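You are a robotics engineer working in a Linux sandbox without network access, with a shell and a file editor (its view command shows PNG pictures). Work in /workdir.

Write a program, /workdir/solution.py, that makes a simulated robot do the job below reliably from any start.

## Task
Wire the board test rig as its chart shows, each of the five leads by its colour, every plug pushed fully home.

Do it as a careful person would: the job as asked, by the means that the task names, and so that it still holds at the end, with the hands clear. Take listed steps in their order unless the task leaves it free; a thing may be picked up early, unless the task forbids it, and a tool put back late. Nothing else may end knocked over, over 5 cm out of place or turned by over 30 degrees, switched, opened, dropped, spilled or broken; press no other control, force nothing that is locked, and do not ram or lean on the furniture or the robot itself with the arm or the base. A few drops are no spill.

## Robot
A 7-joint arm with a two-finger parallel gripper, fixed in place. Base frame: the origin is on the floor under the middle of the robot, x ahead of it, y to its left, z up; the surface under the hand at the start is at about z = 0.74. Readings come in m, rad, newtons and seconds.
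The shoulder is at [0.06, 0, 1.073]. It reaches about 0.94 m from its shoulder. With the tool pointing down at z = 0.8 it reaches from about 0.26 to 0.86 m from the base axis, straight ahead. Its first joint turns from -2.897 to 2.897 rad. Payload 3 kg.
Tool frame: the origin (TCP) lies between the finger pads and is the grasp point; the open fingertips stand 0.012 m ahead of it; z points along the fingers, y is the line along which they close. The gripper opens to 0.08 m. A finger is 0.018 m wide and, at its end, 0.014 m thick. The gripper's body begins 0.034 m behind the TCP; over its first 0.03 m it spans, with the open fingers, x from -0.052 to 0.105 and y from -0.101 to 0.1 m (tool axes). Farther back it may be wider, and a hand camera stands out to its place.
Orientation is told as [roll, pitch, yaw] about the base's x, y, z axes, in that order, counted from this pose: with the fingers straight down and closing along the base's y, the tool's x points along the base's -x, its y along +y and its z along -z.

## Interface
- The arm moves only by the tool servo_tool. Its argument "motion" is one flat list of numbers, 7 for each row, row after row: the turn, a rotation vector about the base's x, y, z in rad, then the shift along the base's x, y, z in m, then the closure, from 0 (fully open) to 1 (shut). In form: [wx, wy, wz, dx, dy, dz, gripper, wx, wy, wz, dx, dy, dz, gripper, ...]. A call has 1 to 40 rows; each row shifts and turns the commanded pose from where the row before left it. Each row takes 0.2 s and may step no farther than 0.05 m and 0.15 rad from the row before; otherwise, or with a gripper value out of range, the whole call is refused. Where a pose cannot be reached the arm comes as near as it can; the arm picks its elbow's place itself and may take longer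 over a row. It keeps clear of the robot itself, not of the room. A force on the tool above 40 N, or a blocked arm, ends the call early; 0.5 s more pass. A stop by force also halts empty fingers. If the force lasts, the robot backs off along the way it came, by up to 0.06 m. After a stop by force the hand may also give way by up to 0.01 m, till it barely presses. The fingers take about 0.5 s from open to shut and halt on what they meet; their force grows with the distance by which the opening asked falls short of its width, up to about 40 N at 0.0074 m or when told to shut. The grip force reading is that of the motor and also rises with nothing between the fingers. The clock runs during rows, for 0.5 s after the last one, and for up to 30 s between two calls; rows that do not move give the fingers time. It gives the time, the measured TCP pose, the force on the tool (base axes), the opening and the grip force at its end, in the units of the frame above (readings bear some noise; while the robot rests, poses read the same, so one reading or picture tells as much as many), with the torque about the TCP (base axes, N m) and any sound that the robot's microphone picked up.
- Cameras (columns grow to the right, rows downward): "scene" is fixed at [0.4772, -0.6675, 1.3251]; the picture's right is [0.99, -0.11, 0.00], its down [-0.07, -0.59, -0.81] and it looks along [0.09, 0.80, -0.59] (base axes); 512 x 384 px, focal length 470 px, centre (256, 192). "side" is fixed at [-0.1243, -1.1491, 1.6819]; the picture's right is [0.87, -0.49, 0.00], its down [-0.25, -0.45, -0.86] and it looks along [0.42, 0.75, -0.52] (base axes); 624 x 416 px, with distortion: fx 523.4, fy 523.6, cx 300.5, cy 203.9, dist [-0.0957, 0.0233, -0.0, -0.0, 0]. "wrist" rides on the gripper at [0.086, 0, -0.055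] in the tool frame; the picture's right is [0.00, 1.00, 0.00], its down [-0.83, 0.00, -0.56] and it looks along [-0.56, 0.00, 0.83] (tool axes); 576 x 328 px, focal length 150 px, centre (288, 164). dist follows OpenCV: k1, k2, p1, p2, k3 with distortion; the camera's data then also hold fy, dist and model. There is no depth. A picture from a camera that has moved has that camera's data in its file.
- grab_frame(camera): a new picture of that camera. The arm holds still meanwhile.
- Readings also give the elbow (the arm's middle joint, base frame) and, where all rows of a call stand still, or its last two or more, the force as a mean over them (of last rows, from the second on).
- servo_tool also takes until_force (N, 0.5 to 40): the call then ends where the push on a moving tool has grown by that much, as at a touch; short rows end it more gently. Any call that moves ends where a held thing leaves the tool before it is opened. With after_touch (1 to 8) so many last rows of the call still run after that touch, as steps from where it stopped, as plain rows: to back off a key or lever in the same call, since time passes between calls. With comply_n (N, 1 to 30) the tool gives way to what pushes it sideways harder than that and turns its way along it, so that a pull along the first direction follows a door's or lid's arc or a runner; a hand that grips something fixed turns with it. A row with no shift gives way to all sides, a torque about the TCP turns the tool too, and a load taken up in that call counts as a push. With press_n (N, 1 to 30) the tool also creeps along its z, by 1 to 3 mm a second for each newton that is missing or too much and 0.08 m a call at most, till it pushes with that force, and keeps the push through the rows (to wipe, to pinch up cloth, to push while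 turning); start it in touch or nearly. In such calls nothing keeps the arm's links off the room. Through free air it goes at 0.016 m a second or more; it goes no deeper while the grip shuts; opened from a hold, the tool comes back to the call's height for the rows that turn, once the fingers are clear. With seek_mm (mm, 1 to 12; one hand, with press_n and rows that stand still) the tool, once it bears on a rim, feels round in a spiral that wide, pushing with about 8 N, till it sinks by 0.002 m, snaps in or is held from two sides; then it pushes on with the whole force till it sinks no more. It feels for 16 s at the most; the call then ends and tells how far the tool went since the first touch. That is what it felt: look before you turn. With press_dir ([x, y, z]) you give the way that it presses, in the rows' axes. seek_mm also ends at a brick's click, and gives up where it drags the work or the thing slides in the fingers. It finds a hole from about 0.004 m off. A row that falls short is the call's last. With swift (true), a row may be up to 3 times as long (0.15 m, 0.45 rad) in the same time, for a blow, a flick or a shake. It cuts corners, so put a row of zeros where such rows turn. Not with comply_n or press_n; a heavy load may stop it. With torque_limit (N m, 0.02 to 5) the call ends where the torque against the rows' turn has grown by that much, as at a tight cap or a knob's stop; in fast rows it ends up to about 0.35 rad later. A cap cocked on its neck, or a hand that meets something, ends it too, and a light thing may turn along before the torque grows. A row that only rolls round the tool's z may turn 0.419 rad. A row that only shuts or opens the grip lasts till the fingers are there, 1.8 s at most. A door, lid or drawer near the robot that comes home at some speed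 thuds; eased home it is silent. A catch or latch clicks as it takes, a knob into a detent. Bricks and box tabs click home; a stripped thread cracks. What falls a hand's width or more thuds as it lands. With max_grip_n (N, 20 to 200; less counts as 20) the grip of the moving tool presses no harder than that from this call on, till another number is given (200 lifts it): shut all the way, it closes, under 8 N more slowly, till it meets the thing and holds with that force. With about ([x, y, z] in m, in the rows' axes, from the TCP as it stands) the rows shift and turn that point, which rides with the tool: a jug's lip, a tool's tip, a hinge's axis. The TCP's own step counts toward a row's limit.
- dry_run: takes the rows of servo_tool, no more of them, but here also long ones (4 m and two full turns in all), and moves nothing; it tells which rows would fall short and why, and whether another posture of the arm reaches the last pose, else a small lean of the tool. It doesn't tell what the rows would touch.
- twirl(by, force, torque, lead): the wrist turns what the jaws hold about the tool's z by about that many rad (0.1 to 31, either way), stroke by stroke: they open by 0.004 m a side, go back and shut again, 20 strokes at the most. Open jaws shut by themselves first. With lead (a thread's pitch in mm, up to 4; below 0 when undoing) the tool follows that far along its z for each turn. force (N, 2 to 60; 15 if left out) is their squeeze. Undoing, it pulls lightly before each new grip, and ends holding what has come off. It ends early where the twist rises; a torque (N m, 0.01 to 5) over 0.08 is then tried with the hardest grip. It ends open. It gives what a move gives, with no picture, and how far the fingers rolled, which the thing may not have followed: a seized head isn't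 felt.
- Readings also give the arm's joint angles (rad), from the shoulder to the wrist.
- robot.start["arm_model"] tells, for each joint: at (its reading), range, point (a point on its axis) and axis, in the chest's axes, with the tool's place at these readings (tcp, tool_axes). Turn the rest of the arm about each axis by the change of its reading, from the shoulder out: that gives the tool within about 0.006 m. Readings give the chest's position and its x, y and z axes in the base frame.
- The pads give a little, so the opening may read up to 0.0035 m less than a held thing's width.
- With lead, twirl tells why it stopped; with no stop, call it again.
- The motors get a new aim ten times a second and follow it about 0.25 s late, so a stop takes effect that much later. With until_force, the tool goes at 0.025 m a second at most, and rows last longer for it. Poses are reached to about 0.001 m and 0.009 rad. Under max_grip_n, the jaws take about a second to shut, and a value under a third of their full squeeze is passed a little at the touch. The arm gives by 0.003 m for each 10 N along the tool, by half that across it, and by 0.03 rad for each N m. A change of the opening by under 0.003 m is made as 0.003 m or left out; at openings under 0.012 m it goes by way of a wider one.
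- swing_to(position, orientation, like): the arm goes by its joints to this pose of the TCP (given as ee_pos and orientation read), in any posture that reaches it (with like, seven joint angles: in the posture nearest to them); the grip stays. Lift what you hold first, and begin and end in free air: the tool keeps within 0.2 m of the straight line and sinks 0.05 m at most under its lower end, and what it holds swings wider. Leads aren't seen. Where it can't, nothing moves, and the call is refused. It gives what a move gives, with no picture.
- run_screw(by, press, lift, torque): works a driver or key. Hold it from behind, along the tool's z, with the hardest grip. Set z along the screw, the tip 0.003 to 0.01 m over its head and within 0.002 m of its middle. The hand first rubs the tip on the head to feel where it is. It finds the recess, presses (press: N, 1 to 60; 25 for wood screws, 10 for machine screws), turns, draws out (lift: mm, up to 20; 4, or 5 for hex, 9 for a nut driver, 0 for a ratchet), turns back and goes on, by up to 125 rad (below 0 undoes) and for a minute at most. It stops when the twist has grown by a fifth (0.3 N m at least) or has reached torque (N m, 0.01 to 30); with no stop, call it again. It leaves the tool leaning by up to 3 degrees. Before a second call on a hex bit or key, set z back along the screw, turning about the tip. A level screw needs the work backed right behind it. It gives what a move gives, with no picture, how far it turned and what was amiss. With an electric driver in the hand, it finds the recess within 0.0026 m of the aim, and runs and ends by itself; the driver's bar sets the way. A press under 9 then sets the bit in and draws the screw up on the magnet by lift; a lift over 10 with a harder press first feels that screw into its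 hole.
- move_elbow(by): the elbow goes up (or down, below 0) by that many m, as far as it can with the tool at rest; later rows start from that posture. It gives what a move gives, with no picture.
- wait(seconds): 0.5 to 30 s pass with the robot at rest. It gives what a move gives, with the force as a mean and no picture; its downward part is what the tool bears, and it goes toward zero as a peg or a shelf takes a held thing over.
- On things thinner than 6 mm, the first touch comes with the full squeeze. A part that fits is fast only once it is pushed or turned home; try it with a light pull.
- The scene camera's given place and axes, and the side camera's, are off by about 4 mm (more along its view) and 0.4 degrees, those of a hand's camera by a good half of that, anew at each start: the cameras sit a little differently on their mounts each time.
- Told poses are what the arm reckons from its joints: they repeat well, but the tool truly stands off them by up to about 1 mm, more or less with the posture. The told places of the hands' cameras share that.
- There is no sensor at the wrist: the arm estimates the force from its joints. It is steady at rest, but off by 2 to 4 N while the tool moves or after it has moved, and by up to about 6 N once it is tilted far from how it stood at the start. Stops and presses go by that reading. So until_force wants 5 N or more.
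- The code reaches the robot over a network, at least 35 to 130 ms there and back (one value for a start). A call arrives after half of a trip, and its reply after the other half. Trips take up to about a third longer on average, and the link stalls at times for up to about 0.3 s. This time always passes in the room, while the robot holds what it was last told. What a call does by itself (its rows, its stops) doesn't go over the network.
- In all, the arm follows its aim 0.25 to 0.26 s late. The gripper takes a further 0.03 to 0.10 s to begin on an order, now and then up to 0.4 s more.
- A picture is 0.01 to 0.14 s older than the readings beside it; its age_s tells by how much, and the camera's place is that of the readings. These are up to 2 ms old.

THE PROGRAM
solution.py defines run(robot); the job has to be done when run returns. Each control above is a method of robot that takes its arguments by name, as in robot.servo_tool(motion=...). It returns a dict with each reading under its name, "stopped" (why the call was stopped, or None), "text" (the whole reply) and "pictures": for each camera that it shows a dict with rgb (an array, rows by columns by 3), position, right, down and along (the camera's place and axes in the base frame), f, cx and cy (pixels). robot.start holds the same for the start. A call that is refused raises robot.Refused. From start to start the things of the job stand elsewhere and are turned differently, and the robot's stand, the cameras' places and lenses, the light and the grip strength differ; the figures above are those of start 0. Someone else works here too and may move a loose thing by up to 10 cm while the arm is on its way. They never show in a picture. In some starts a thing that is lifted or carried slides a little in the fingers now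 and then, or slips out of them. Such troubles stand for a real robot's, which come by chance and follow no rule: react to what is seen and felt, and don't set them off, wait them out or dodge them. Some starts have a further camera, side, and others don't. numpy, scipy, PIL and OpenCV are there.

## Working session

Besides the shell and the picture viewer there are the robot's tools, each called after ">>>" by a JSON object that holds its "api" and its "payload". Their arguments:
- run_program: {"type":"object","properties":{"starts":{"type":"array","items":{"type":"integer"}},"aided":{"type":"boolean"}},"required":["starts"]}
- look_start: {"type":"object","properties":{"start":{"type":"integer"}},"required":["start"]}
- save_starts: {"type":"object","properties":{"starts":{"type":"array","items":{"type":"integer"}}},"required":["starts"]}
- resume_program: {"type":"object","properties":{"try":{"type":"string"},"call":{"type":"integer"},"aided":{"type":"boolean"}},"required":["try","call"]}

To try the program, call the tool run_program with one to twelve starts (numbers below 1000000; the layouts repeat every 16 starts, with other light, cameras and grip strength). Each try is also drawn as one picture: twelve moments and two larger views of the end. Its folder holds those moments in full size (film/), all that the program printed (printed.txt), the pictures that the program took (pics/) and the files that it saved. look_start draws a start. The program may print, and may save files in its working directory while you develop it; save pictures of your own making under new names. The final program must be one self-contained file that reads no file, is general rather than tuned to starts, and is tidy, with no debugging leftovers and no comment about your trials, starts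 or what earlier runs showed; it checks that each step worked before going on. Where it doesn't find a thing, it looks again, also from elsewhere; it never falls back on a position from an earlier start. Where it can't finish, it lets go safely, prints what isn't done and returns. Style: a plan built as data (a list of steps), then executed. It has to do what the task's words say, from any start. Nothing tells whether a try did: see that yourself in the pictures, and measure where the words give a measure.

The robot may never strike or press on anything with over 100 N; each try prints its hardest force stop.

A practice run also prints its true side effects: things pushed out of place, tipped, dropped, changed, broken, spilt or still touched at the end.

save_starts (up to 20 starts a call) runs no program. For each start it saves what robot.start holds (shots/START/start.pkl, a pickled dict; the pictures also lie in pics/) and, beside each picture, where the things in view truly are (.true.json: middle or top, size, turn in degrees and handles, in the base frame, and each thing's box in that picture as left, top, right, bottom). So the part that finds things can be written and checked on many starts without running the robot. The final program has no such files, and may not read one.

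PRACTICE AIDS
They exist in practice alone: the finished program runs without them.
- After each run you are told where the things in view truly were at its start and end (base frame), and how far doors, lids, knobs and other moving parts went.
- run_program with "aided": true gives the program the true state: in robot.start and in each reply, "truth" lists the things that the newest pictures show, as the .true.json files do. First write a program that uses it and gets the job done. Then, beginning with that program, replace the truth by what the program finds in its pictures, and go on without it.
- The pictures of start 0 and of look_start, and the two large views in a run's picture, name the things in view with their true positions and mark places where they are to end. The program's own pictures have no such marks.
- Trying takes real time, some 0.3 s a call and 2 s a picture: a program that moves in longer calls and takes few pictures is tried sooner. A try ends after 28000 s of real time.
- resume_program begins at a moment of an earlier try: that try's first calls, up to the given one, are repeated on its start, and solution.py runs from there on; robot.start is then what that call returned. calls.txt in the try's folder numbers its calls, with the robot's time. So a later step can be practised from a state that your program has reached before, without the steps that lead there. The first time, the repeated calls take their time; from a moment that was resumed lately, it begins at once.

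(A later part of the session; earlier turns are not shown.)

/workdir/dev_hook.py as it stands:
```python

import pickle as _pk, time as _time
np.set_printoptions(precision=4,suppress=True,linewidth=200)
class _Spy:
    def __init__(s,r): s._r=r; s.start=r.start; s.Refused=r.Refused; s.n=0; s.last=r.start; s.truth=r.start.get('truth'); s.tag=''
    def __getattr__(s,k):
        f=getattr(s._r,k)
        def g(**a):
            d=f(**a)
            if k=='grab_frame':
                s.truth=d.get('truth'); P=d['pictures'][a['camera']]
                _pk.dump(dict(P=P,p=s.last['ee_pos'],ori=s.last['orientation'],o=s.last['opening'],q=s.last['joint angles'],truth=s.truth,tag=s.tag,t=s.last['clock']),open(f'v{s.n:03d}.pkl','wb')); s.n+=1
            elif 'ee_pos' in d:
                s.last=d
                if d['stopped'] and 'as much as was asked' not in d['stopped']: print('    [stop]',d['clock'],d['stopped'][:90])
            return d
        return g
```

```bash
cd /workdir; wc -l src/*.py; cat build.sh; cat src/a_head.py src/b_geom.py
```

```text
  110 src/a_head.py
  214 src/b_geom.py
  123 src/c_rig.py
  116 src/c_room.py
  107 src/d_arm.py
   76 src/e_survey.py
  227 src/f_plugs.py
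  103 src/g_eyes.py
  269 src/h_job.py
 1345 total
#!/bin/bash
# ./build.sh -> final ; ./build.sh FILE -> sources + dev hook + FILE
cd /workdir
if [ -z "$1" ]; then cat src/*.py > solution.py; else cat src/*.py dev_hook.py $1 > solution.py; fi
cat src/*.py > lib.py
python3 -c "import solution"
"""Wire the board test rig as its chart shows.

The wrist camera finds the five instruments and their sockets, which also calibrates the camera.
Each plug is then found, fitted in 3-D, picked up, measured in the fingers, pushed home by feel and checked by eye.
"""
import itertools
import math
from dataclasses import dataclass, replace
from functools import cached_property

import cv2
import numpy as np
from scipy import ndimage
from scipy.optimize import least_squares
from scipy.spatial.transform import Rotation

MM = 0.001
UP = np.array([0.0, 0.0, 1.0])
TABLE_Z = 0.74
rad = math.radians

# ---------------------------------------------------------------- what the things look like

GREY, WHITE, DARK, METAL = (150, 150, 150), (235, 235, 232), (40, 40, 42), (170, 170, 170)
RED, GREEN, ORANGE, BEIGE = (200, 50, 50), (50, 130, 70), (215, 115, 45), (175, 170, 152)


@dataclass(frozen=True)
class Socket:
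    """A socket in its instrument's axes (mm): depth behind the front, left of the middle, height."""
    place: tuple
    kind: str
    on_top: bool = False
    colour: tuple = DARK


@dataclass(frozen=True)
class Instrument:
    """A box of size (depth, width, height) in mm, with its usual place (depth, left) beside the meter.

    Marks on its top are (near, far, right, left, colour); juts are boxes (low, high) that stand out from it.
    """
    size: tuple
    colour: tuple
    row_place: tuple
    marks: tuple
    sockets: dict
    juts: tuple = ()


INSTRUMENTS = {
    "supply": Instrument(
        (150, 130, 110), BEIGE, (29, 150), ((50, 130, -42, 42, (130, 127, 114)),),
        {"-": Socket((0, 38, 26.2), "banana"), "GND": Socket((0, 0, 26.2), "banana", colour=GREEN),
         "+": Socket((0, -38, 26.2), "banana", colour=RED)},
        (((-15, -53, 55), (0, -31, 102)),)),
    "meter": Instrument(
        (158, 90, 37), ORANGE, (0, 0),
        ((6, 152, -41, 41, (75, 75, 80)), (118, 147, -34, 34, (170, 185, 155)), (59, 101, -21, 21, (50, 50, 52))),
        {"A": Socket((17, 29, 36.5), "banana", True, RED), "COM": Socket((17, 0, 36.5), "banana", True),
         "V": Socket((17, -29, 36.5), "banana", True, RED)},
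        (((54, -26, 37), (106, 26, 52)),)),
    "board": Instrument(
        (110, 140, 28), (115, 117, 125), (9, -160),
        ((52, 102, -52, 52, (50, 85, 55)), (60, 92, 50, 64, WHITE), (60, 92, -64, -50, WHITE), (6, 14, -55, -29, WHITE)),
        {"BAT+": Socket((16, 48.2, 28.5), "banana", True, RED), "BAT-": Socket((16, 10, 28.5), "banana", True),
         "USB": Socket((0, -42, 13.3), "small")},
        (((50, -66, 28), (104, 66, 46)),)),
    "tester": Instrument(
        (55, 92, 30), (60, 60, 62), (19, -325),
        ((27, 50, -29, 29, (35, 40, 55)), (7, 15, 9, 35, (190, 190, 190)), (7, 15, -29, -15, (190, 190, 190))),
        {"OUT": Socket((0, 22, 13.3), "wide"), "IN": Socket((0, -22, 13.3), "small")}),
    "hub": Instrument(
        (70, 84, 34), WHITE, (19, -445), (),
        {"5V": Socket((0, 20, 14.2), "wide"), "9V": Socket((0, -20, 14.2), "wide")}),
}
PORT_OPENINGS = {"wide": (12.8, 5.2), "small": (9.0, 3.0)}
CHART_BOX = (165, -520, 0), (330, 300, 280)


@dataclass(frozen=True)
class PlugKind:
    """Length, width and height (m) of a plug's body and of its pin."""
    name: str
    body: tuple
    pin: tuple


PLUG_KINDS = {kind.name: kind for kind in (
    PlugKind("banana", (0.028, 0.0111, 0.0111), (0.014, 0.004, 0.004)),
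    PlugKind("wide", (0.025, 0.0151, 0.0083), (0.010, 0.012, 0.0045)),
    PlugKind("small", (0.024, 0.012, 0.0073), (0.007, 0.0083, 0.0025)))}


@dataclass(frozen=True)
class Lead:
    """A lead's colour, its length (m), and the two sockets that the chart gives it."""
    name: str
    colour: tuple
    length: float
    ends: tuple


CHART = {lead.name: lead for lead in (
    Lead("black", DARK, 0.52, (("supply", "-"), ("board", "BAT-"))),
    Lead("red", (173, 49, 45), 0.31, (("supply", "+"), ("meter", "A"))),
    Lead("yellow", (203, 165, 37), 0.34, (("meter", "COM"), ("board", "BAT+"))),
    Lead("blue", (58, 88, 157), 0.32, (("board", "USB"), ("tester", "OUT"))),
    Lead("white", WHITE, 0.32, (("tester", "IN"), ("hub", "5V"))))}


# ---------------------------------------------------------------- geometry and pictures

FINGERS_DOWN = np.diag([-1.0, 1.0, -1.0])


def unit(vector):
    return np.asarray(vector, float) / np.linalg.norm(vector)


def heading(angle):
    return np.array([math.cos(angle), math.sin(angle), 0.0])


def bearing(vector):
    return math.atan2(vector[1], vector[0])


def wrap(angle):
    return (angle + math.pi) % (2 * math.pi) - math.pi


def turn(rotation_vector):
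    return Rotation.from_rotvec(rotation_vector).as_matrix()


def turn_between(start, end):
    return Rotation.from_matrix(end @ start.T).as_rotvec()


@dataclass(frozen=True)
class Pose:
    """A pose of the tool. At yaw 0 the camera is on the robot's side; a positive tilt lowers the camera."""
    point: np.ndarray
    yaw: float
    tilt: float = 0.0

    @property
    def axes(self):
        return turn(UP * self.yaw) @ turn([0.0, -self.tilt, 0.0]) @ FINGERS_DOWN

    def shifted(self, shift):
        return replace(self, point=self.point + shift)

    def at_height(self, height):
        return self.shifted(UP * (height - self.point[2]))

    def within_wrist(self):
        """The same pose, with the yaw that lies nearest to the middle of the wrist's range."""
        middle = bearing(self.point) + rad(45)
        return replace(self, yaw=middle + wrap(self.yaw - middle))

    def toward(self, other, share):
        return Pose(self.point + (other.point - self.point) * share, self.yaw + (other.yaw - self.yaw) * share,
                    self.tilt + (other.tilt - self.tilt) * share)


def between(start, end, step, swing):
    """Poses after start up to end, at most step (m) and swing (rad) apart."""
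    angle = math.hypot(end.yaw - start.yaw, end.tilt - start.tilt)
    count = max(1, math.ceil(max(np.linalg.norm(end.point - start.point) / step, angle / swing)))
    return [start.toward(end, k / count) for k in range(1, count + 1)]


@dataclass(frozen=True)
class Plug:
    """A plug's pose: the middle of its body's front, its pin's bearing and dip below level, and its roll."""
    kind: PlugKind
    shoulder: np.ndarray
    yaw: float
    dip: float = 0.0
    roll: float = 0.0

    @cached_property
    def axes(self):
        """Columns: along the pin, to its left, and above it."""
        return Rotation.from_euler("xyz", (self.roll, self.dip, self.yaw)).as_matrix()

    def point(self, ahead, left=0.0, above=0.0):
        return self.shoulder + self.axes @ (ahead, left, above)

    @property
    def middle(self):
        return self.point(-self.kind.body[0] / 2)

    def shifted(self, shift):
        return replace(self, shoulder=self.shoulder + shift)

    @classmethod
    def about(cls, kind, middle, *angles):
        """The plug whose body has its middle there."""
        plug = cls(kind, np.asarray(middle, float), *angles)
        return plug.shifted(plug.axes[:, 0] * kind.body[0] / 2)


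@dataclass(frozen=True)
class Hold:
    """How a plug sits in the fingers: its shoulder in the tool's axes, and its pin's slope from the tool's x to z."""
    shoulder: np.ndarray
    slope: float

    @classmethod
    def of(cls, slope, back, above):
        """The hold whose grasp point lies back from the plug's shoulder and above its axis."""
        along = np.array([math.cos(slope), 0.0, math.sin(slope)])
        down = np.array([-along[2], 0.0, along[0]]) * math.copysign(1.0, along[0])
        return cls(along * back + down * above, slope)

    def pose_for(self, plug):
        """The tool's pose that goes with this pose of the plug."""
        if self.slope < math.pi / 2:
            pose = Pose(plug.shoulder, plug.yaw + math.pi, plug.dip - self.slope)
        else:
            pose = Pose(plug.shoulder, plug.yaw, math.pi - self.slope - plug.dip)
        return pose.shifted(-pose.axes @ self.shoulder).within_wrist()

    def plug_at(self, pose, kind):
        """The plug's pose that goes with this pose of the tool."""
        shoulder = pose.point + pose.axes @ self.shoulder
        if self.slope < math.pi / 2:
            return Plug(kind, shoulder, pose.yaw + math.pi, pose.tilt + self.slope)
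        return Plug(kind, shoulder, pose.yaw, math.pi - self.slope - pose.tilt)


CAMERA_PLACE = np.array([0.086, 0.0, -0.055])
CAMERA_SLANT = rad(34.2)
CAMERA_AXES = np.array([[0.0, 1.0, 0.0], [-math.cos(CAMERA_SLANT), 0.0, -math.sin(CAMERA_SLANT)],
                        [-math.sin(CAMERA_SLANT), 0.0, math.cos(CAMERA_SLANT)]])


def looking_at(target, yaw, slant, distance):
    """The tool pose whose camera sees target from that distance, slant off the vertical, in the picture's middle."""
    sight = heading(yaw) * math.sin(slant) - UP * math.cos(slant)
    pose = Pose(target - sight * distance, yaw, slant - CAMERA_SLANT)
    return pose.shifted(-pose.axes @ CAMERA_PLACE).within_wrist()


def bench_colour(pixels):
    """The commonest light, nearly grey colour: the bench's."""
    light = pixels.mean(axis=1)
    tint = (pixels[:, [0, 2]] + 5) / (pixels[:, 1:2] + 5)
    chosen = (np.abs(tint - 1).max(axis=1) < 0.35) & (light > 0.6 * np.percentile(light, 80))
    return np.median(pixels[chosen] if chosen.any() else pixels, axis=0).astype(np.float32)


def tones(rgb):
    """Brightness and two colour differences, weighted for matching drawings against pictures."""
    return rgb @ np.float32([[0.2, 1.0, 0.5], [0.3, -1.0, 0.5], [0.1, 0.0, -1.0]])


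class View:
    """A wrist picture with the camera's pose, corrected by the mount's error (shift, turn) in the camera's axes."""

    def __init__(self, picture, mount, opening):
        self.focal = picture["f"]
        self.middle = np.array([picture["cx"], picture["cy"]]) - 0.5
        self.told_place = np.array(picture["position"], float)
        self.told_axes = Rotation.from_matrix([picture["right"], picture["down"], picture["along"]]).as_matrix()
        self.correct(mount)
        rgb = np.asarray(picture["rgb"], np.float32)
        self.room = self.clear_of_hand(rgb.shape[:2], opening)
        gain = GREY[0] / bench_colour(rgb[self.room > 0])
        self.rgb, self.brightest = rgb * gain, 248 * gain.mean()

    def correct(self, mount):
        self.place = self.told_place + self.told_axes.T @ mount[:3]
        self.axes = turn(mount[3:]) @ self.told_axes

    def project(self, points):
        local = (points - self.place) @ self.axes.T
        return self.middle + self.focal * local[..., :2] / np.maximum(local[..., 2:], 1e-4)

    def ray(self, pixels):
        flat = (np.asarray(pixels, float) - self.middle) / self.focal
        return np.concatenate([flat, np.ones_like(flat[..., :1])], -1) @ self.axes

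    def sample(self, image, points, outside=0.0):
        """The values of image (this view's size) at a 2-D array of points."""
        pixels = self.project(points).astype(np.float32)
        return cv2.remap(image, pixels[..., 0], pixels[..., 1], cv2.INTER_LINEAR, borderValue=(outside,) * 3)

    def clear_of_hand(self, shape, opening):
        """1 where the picture shows the room, 0 where it shows the fingers or the gripper's body."""
        mask = np.ones(shape, np.uint8)
        for side in (-1, 1):
            corners = [(x, side * (opening / 2 + y), z) for x in (-0.012, 0.013)
                       for y, z in ((-0.003, 0.016), (0.017, 0.016), (-0.003, -0.036), (0.032, -0.036))]
            local = (np.array(corners) - CAMERA_PLACE) @ CAMERA_AXES.T
            outline = self.middle + self.focal * local[:, :2] / local[:, 2:]
            cv2.fillConvexPoly(mask, cv2.convexHull(outline.round().astype(np.int32)), 0)
        mask[int(self.middle[1] + 0.62 * self.focal):] = 0
        return mask.astype(np.float32)


def plane(origin, row_axis, column_axis, rows, columns):
    """Points of a plane as a 2-D array, at the given distances along its two axes."""
    return origin + rows[:, None, None] * row_axis + columns[None, :, None] * column_axis


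def span(low, high, step):
    return low + step * np.arange(round((high - low) / step) + 1)


def best_match(image, template):
    """The correlation of the best match and its (row, column), to a fraction of a cell."""
    score = cv2.matchTemplate(image, template, cv2.TM_CCOEFF_NORMED)
    peak = np.array(np.unravel_index(score.argmax(), score.shape))
    place = peak.astype(float)
    for axis, step in enumerate(np.eye(2, dtype=int)):
        if 0 < peak[axis] < score.shape[axis] - 1:
            before, here, after = score[tuple(peak - step)], score[tuple(peak)], score[tuple(peak + step)]
            place[axis] += 0.5 * (before - after) / min(before - 2 * here + after, -1e-9)
    return float(score.max()), place
```

```bash
cd /workdir; cat src/c_rig.py src/c_room.py
```

```text
# ---------------------------------------------------------------- the rig

@dataclass
class Placement:
    """Where an instrument stands: the middle of its front's foot, and the bearing from its front to its back."""
    foot: np.ndarray
    yaw: float

    @property
    def axes(self):
        return turn(UP * self.yaw)

    def point(self, millimetres):
        return self.foot + np.asarray(millimetres, float) * MM @ self.axes.T


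def top_template(model, eye, cell):
    """A drawing of an instrument as seen from eye (mm, its own axes), in the plane of its top, with its first cell."""
    depth, width, height = model.size
    top = np.array([(back, left) for back in (0, depth) for left in (-width / 2, width / 2)])
    outline = np.concatenate([top, top + (eye[:2] - top) * height / eye[2]])
    rows, columns = (span(low - 9, high + 9, cell) for low, high in zip(outline.min(axis=0), outline.max(axis=0)))
    first = np.array([rows[0], columns[0]])
    back, left = np.meshgrid(rows, columns, indexing="ij")
    image = np.full(back.shape + (3,), GREY, np.float32)
    hull = cv2.convexHull(((outline - first)[:, ::-1] / cell).round().astype(np.int32))
    cv2.fillConvexPoly(image, hull, [0.7 * level for level in model.colour])
    for near, far, right_end, left_end, colour in ((0, depth, -width / 2, width / 2, model.colour),) + model.marks:
        image[(back >= near) & (back <= far) & (left >= right_end) & (left <= left_end)] = colour
    for socket in model.sockets.values():
        if socket.on_top:
            image[np.hypot(back - socket.place[0], left - socket.place[1]) < 8.5] = socket.colour
    return cv2.GaussianBlur(image, (0, 0), 0.8), first


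def match_top(view, model, guess, reach, turns, cell):
    """Search for an instrument within reach (mm) of a guessed placement. Gives (score, placement)."""
    template, first = top_template(model, (view.place - guess.foot) @ guess.axes / MM, cell)
    cells = round(reach / cell)
    rows, columns = (first[k] + cell * np.arange(-cells, template.shape[k] + cells) for k in range(2))
    image = tones(np.where(view.room[..., None] > 0, view.rgb, np.float32(GREY[0])))
    best = (-1.0, guess)
    for by in np.radians(turns):
        frame = Placement(guess.foot, guess.yaw + by)
        points = plane(frame.point((0, 0, model.size[2])), *frame.axes.T[:2], rows * MM, columns * MM)
        score, place = best_match(view.sample(image, points), tones(template))
        if score > best[0]:
            best = (score, Placement(frame.point((*(place - cells) * cell, 0)), frame.yaw))
    return best


def socket_template(model, socket, cell, blur):
    """A drawing of a socket with a little of the face around it."""
    if socket.kind == "banana":
        rows = columns = span(-10.5, 10.5, cell)
        radius = np.hypot(*np.meshgrid(rows, columns, indexing="ij"))
        layers = (radius < 8.3, socket.colour), (radius < 3.8, METAL), (radius < 2.1, (15, 15, 15))
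    else:
        width, height = PORT_OPENINGS[socket.kind]
        rows, columns = span(-4.5, 4.5, cell), span(-width / 2 - 4.5, width / 2 + 4.5, cell)
        up, across = np.abs(np.meshgrid(rows, columns, indexing="ij"))
        outside = np.maximum(up - height / 2, across - width / 2)
        layers = (outside < 1.2, METAL), (outside < 0, (15, 15, 15))
    face = model.marks[0][4] if model.colour == ORANGE else model.colour
    image = np.full((len(rows), len(columns), 3), face, np.float32)
    for where, colour in layers:
        image[where] = colour
    return cv2.GaussianBlur(image, (0, 0), blur / cell), rows, columns


def spot_socket(view, model, socket, placement, reach):
    """The pixel at which the view shows a socket that is expected within reach (mm), or None."""
    cell = 0.25
    middle, (back, left, up) = placement.point(socket.place), placement.axes.T
    normal, row_axis = (up, back) if socket.on_top else (-back, up)
    sight = view.place - middle
    distance = np.linalg.norm(sight)
    if distance > 0.2 or sight @ normal < 0.5 * distance or unit(sight) @ view.axes[2] > -0.75:
        return None
    template, rows, columns = socket_template(model, socket, cell, 0.8 * distance / view.focal / MM)
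    around = [span(axis[0] - reach, axis[-1] + reach, cell) * MM for axis in (rows, columns)]
    score, place = best_match(view.sample(view.rgb, plane(middle, row_axis, left, *around)), template)
    shift = place * cell - reach
    found = middle + (shift[0] * row_axis + shift[1] * left) * MM
    seen = view.sample(view.room, plane(found, row_axis, left, rows * MM, columns * MM))
    if score < 0.55 or np.abs(shift).max() > reach - cell or seen.min() < 0.5:
        return None
    return view.project(found)


def adjust(views, placements, mount, reach):
    """Fit the placements and the camera's mount to the sockets seen in all views.

    Gives the placements, the mount and, for each instrument, how many sightings agree with the fit.
    """
    names = list(placements)
    sightings = [(view, name, socket, pixel) for view in views for name in names
                 for socket in INSTRUMENTS[name].sockets.values()
                 if (pixel := spot_socket(view, INSTRUMENTS[name], socket, placements[name], reach)) is not None]
    first = np.array([[*placements[name].foot, placements[name].yaw] for name in names])

    def unpack(x):
        for view in views:
            view.correct(x[:6])
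        return {name: Placement(row[:3], row[3]) for name, row in zip(names, x[6:].reshape(-1, 4))}

    def misses(x):
        placed = unpack(x)
        return np.array([view.project(placed[name].point(socket.place)) - pixel
                         for view, name, socket, pixel in sightings]).reshape(-1, 2)

    def residuals(x):
        rows = x[6:].reshape(-1, 4)
        return np.concatenate([misses(x).ravel() / 0.3, x[:3] / (2.5 * MM), x[3:6] / 0.005,
                               ((rows - first) / (0.01, 0.01, 0.01, 0.03)).ravel(), [(rows[:, 2].mean() - TABLE_Z) / (0.5 * MM)],
                               ((rows[:, 2:] - rows[:, 2:].mean(axis=0)) / (0.4 * MM, 0.003)).ravel()])

    fit = least_squares(residuals, np.concatenate([mount, first.ravel()]), loss="soft_l1", x_scale=MM)
    agreeing = np.linalg.norm(misses(fit.x), axis=1) < 1.2
    counts = {name: sum(good and seen[1] == name for good, seen in zip(agreeing, sightings)) for name in names}
    return unpack(fit.x), fit.x[:6], counts


# ---------------------------------------------------------------- keeping clear of things

def block(xs, ys, zs, step=9):
    """Points (m) on the faces of a box whose extents are given in mm."""
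    ticks = [np.linspace(low, high, math.ceil(abs(high - low) / step) + 1) for low, high in (xs, ys, zs)]
    grid = np.stack(np.meshgrid(*ticks, indexing="ij"), -1)
    skin = np.ones(grid.shape[:3], bool)
    skin[1:-1, 1:-1, 1:-1] = False
    return grid[skin] * MM


def rings(*sections):
    """Points (m) on circles round the tool's z, given as (z, radius) in mm."""
    return np.array([heading(angle) * radius + UP * z for z, radius in sections
                     for angle in np.radians(np.arange(0, 360, 15))]) * MM


CAMERA_BODY = CAMERA_PLACE + block((-16, 16), (-14, 14), (-25, 1)) @ CAMERA_AXES
HAND_BODY = np.concatenate([
    block((-20, 20), (-102, 102), (-34, -55), 11), block((-31, 31), (-102, 102), (-58, -100), 16),
    block((-52, -30), (-16, 16), (-45, -81)), CAMERA_BODY,
    block((0, 88), (-30, 30), (-108, -150), 20) @ turn(UP * rad(135)),
    rings((-105, 46), (-125, 46), (-150, 70), (-180, 95), (-215, 100), (-260, 100))])
FINGER = np.concatenate([block((-9, 9), (0, 14), (12, -6), 6), block((-10, 10), (8, 27), (-20, -34))])


def finger_points(opening):
    finger = FINGER + (0.0, opening / 2, 0.0)
    return np.concatenate([finger, finger * (1, -1, 1)])


def cargo_points(hold, kind):
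    """Points of a held plug in the tool's axes."""
    level = Pose(np.zeros(3), 0.0)
    plug = hold.plug_at(level, kind)
    return np.array([plug.point(ahead) for ahead in np.linspace(-kind.body[0], kind.pin[0], 6)]) @ level.axes


@dataclass(frozen=True)
class Box:
    origin: np.ndarray
    axes: np.ndarray
    low: np.ndarray
    high: np.ndarray

    @classmethod
    def on(cls, placement, low, high):
        return cls(placement.foot, placement.axes, np.array(low) * MM, np.array(high) * MM)

    @classmethod
    def around(cls, plug):
        length, width, height = plug.kind.body
        return cls(plug.shoulder, plug.axes, -np.array([length + 0.012, width / 2, height / 2]),
                   np.array([0.0, width / 2, height / 2]))

    def distance(self, points):
        local = (points - self.origin) @ self.axes
        beyond = np.maximum(self.low - local, local - self.high)
        return np.linalg.norm(np.maximum(beyond, 0.0), axis=-1) + np.minimum(beyond.max(axis=-1), 0.0)

    def is_hit(self, place, rays, margin):
        """Which of the rays from place pass through the box."""
        start, inverse = (place - self.origin) @ self.axes, 1 / (rays @ self.axes + 1e-9)
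        first, second = (self.low - margin - start) * inverse, (self.high + margin - start) * inverse
        return np.maximum(np.minimum(first, second).max(axis=-1), 0.0) < np.maximum(first, second).min(axis=-1)


class Room:
    """The bench, the instruments and the plugs that are already in their sockets."""

    def __init__(self, placements):
        self.placements = placements
        self.row = placements["meter"]
        self.table = float(np.mean([placement.foot[2] for placement in placements.values()]))
        self.seated = {}
        self.fixtures = [Box.on(self.row, *CHART_BOX)]
        for name, placement in placements.items():
            depth, width, height = INSTRUMENTS[name].size
            case = (0, -width / 2, 0), (depth, width / 2, height)
            self.fixtures += [Box.on(placement, *extent) for extent in (case,) + INSTRUMENTS[name].juts]

    def seat(self, end, swivel=0.0):
        """The pose of a plug that is home in this socket. One that stands upright may be swivelled."""
        placement, socket = self.placements[end[0]], INSTRUMENTS[end[0]].sockets[end[1]]
        yaw, dip = (placement.yaw + math.pi + swivel, math.pi / 2) if socket.on_top else (placement.yaw, 0.0)
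        return Plug(PLUG_KINDS[socket.kind], placement.point(socket.place), yaw, dip)

    def gap(self, points):
        """How near the points come to anything but the bench."""
        boxes = self.fixtures + [Box.around(plug) for plug in self.seated.values()]
        return min(box.distance(points).min() for box in boxes)

    def clearance(self, pose, opening, cargo=None):
        """How near the hand, and what it holds, comes to anything. The fingers may go down to the bench."""
        parts = [HAND_BODY, finger_points(opening)] + ([] if cargo is None else [cargo])
        points = pose.point + np.concatenate(parts) @ pose.axes.T
        return min(self.gap(points), points[:len(HAND_BODY), 2].min() - self.table)

    def way_clear(self, poses, opening, cargo, margin):
        return all(self.clearance(pose, opening, cargo) >= margin
                   for start, end in zip(poses, poses[1:]) for pose in between(start, end, 0.015, 0.15))

    def route(self, start, goal, opening, floor, cargo=None):
        """The lowest clear way up, across and down to goal that crosses at least floor over the bench, or None."""
        ends = min(self.clearance(start, opening, cargo), self.clearance(goal, opening, cargo))
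        margin = min(0.008, ends - 0.0015)
        for rise, pull in ((0, 0), (0.02, 0), (0, 0.05), (0.02, 0.05), (0.05, 0), (0.03, 0.1), (0.1, 0), (0.17, 0)):
            height = max(start.point[2], goal.point[2], self.table + floor) + rise
            out = -self.row.axes[:, 0] * pull
            way = [start.at_height(height), start.at_height(height).shifted(out),
                   goal.at_height(height).shifted(out), goal.at_height(height), goal]
            if self.way_clear([start] + way, opening, cargo, margin):
                return way
        return None
```

```bash
cd /workdir; cat src/d_arm.py src/e_survey.py
```

```text
# ---------------------------------------------------------------- the arm

FULL_OPENING = 0.08


class Trouble(Exception):
    """A step did not work."""


class Arm:
    """Moves the tool through Poses and keeps the newest readings."""

    def __init__(self, robot):
        self.robot = robot
        self.mount = np.zeros(6)
        self.width = FULL_OPENING
        self.aim = Pose(np.zeros(3), 0.0)
        self.read(robot.start)
        self.take_measured()

    def read(self, reply):
        self.point = np.array(reply["ee_pos"], float)
        self.axes = Rotation.from_euler("xyz", reply["orientation"]).as_matrix() @ FINGERS_DOWN
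        self.force = np.array(reply["force"], float)
        self.opening = reply["opening"]
        self.stopped = reply["stopped"]

    @property
    def pose(self):
        """The measured pose."""
        yaw = self.aim.yaw + wrap(bearing(self.axes[:, 1]) - math.pi / 2 - self.aim.yaw)
        fingers = self.axes[:, 2]
        return Pose(self.point, yaw, math.atan2(fingers @ heading(yaw), -fingers[2]))

    def take_measured(self):
        """Count the next rows from where the tool is."""
        self.aim, self.aim_axes = self.pose, self.axes

    def rows(self, poses):
        """The rows that lead from pose to pose."""
        rows, point, axes = [], self.aim.point, self.aim_axes
        closure = min(1.0, max(0.0, 1 - self.width / FULL_OPENING))
        for pose in poses:
            rows += [*turn_between(axes, pose.axes), *(pose.point - point), closure]
            point, axes = pose.point, pose.axes
        return [float(x) for x in rows]

    def steps(self, poses, step, swing):
        return [pose for start, end in zip((self.aim, *poses), poses) for pose in between(start, end, step, swing)]

    def can_reach(self, *poses):
        """Whether the arm can follow this way from where it is."""
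        try:
            reply = self.robot.dry_run(motion=self.rows(self.steps(poses, 0.4, 1.2)))
        except self.robot.Refused:
            return False
        return "fall short" not in reply["text"]

    def move(self, *poses, step=0.03, swing=0.11, **options):
        """Go through the poses. Gives False if the arm stopped or fell short on the way."""
        way = self.steps(poses, step, swing)
        if np.linalg.norm(turn_between(self.aim_axes, self.aim.axes)) > 0.03:
            way = [self.aim] + way
        for first in range(0, len(way), 40):
            batch = way[first:first + 40]
            self.read(self.robot.servo_tool(motion=self.rows(batch), **options))
            self.aim, self.aim_axes = batch[-1], batch[-1].axes
            if self.stopped or self.is_off_aim():
                self.take_measured()
                return False
        return True

    def is_off_aim(self):
        yielded = np.linalg.norm(self.force) * 0.0006
        return (np.linalg.norm(self.point - self.aim.point) > 0.005 + yielded
                or np.linalg.norm(turn_between(self.axes, self.aim_axes)) > 0.08)

    def go(self, *poses, **options):
        if not self.move(*poses, **options):
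            raise Trouble(self.stopped or "the arm fell short of its goal")

    def settle(self, goal):
        """Bring the measured pose to the goal."""
        self.go(goal, step=0.008, swing=0.05)
        for _ in range(3):
            if np.linalg.norm(self.point - goal.point) < 0.0004:
                break
            self.take_measured()
            self.go(goal)
        self.take_measured()

    def grip(self, width):
        self.width = width
        self.move(self.aim, self.aim, self.aim)

    def press(self, direction, force, **options):
        """Creep along direction until the tool pushes with that force."""
        self.read(self.robot.servo_tool(motion=self.rows([self.aim] * 8), press_n=force,
                                        press_dir=[float(x) for x in direction], **options))
        self.take_measured()

    def look(self):
        self.move(self.aim)
        picture = self.robot.grab_frame(camera="wrist")["pictures"]["wrist"]
        return View(picture, self.mount, self.opening)


# ---------------------------------------------------------------- finding the rig

def look_at(arm, room, target, yaw, slant, distance, floor=0.0):
    """A view of target, from farther off if the hand has no room, or None if the arm cannot get there."""
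    for farther in np.arange(0.0, 0.13, 0.01):
        pose = looking_at(target, yaw, slant, distance + farther)
        if room.clearance(pose, arm.width) > 0.012:
            way = room.route(arm.aim, pose, arm.width, floor)
            if way and arm.can_reach(*way):
                arm.go(*way)
                return arm.look()
            return None
    return None


def row_from(meter):
    return {name: Placement(meter.point((*model.row_place, 0)), meter.yaw) for name, model in INSTRUMENTS.items()}


def match_from_above(arm, name, guess, reach, turns):
    pose = looking_at(guess.point((30, 0, 30)), guess.yaw, rad(28), 0.3)
    if not arm.can_reach(pose):
        return 0.0, guess
    arm.go(pose)
    return match_top(arm.look(), INSTRUMENTS[name], guess, reach, turns, 1.5)


def find_row(arm):
    """Rough placements of all instruments, from the meter and the tester as seen from above."""
    for azimuth in (0.35, 0.0, 0.7, -0.35):
        arm.go(Pose(heading(azimuth) * 0.6 + UP * 1.08, azimuth, rad(-15)))
        guess = Placement(heading(azimuth) * 0.65 + UP * TABLE_Z, azimuth)
        score, meter = match_top(arm.look(), INSTRUMENTS["meter"], guess, 500, range(-70, 71, 5), 3.0)
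        if score < 0.35:
            continue
        score, meter = match_from_above(arm, "meter", meter, 40, range(-8, 9))
        if score < 0.5:
            continue
        score, tester = match_from_above(arm, "tester", row_from(meter)["tester"], 21, (0,))
        found, usual = tester.foot - meter.foot, np.array(INSTRUMENTS["tester"].row_place) * MM
        yaw = wrap(bearing(found) - bearing(usual))
        agrees = abs(np.linalg.norm(found) - np.linalg.norm(usual)) < 0.006 and abs(wrap(yaw - meter.yaw)) < rad(2.5)
        return row_from(Placement(meter.foot, yaw) if score > 0.25 and agrees else meter)
    raise Trouble("the rig was not found")


def socket_views(names, sides):
    """For each face that takes plugs: its instrument, its sockets' middle (mm), and a side and slant to see it from."""
    for name in names:
        model = INSTRUMENTS[name]
        for on_top in (True, False):
            places = [socket.place for socket in model.sockets.values() if socket.on_top == on_top]
            slant = 34 if on_top else 62 if model.size[2] > 60 else 50
            angles = [(side, slant) for side in sides] + ([(150, 0), (0, 55)] if on_top else [])
            for side, slant in angles if places else ():
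                yield name, np.mean(places, axis=0), rad(side), rad(slant)


def survey(arm):
    """Measure every instrument by its sockets, and with them the camera's mount."""
    room, views = Room(find_row(arm)), []
    wanted = list(INSTRUMENTS)
    for sides in ((-22, 22), (0, -35, 35), (-10, 10)):
        for name, middle, side, slant in socket_views(wanted, sides):
            placement = room.placements[name]
            views.append(look_at(arm, room, placement.point(middle), placement.yaw + side, slant, 0.135))
        placements = room.placements
        for reach in (9, 3):
            placements, arm.mount, counts = adjust([view for view in views if view], placements, arm.mount, reach)
        room = Room(placements)
        wanted = [name for name, count in counts.items() if count < 4]
        if not wanted:
            return room
    raise Trouble("the sockets of these were not found: " + ", ".join(wanted))
```

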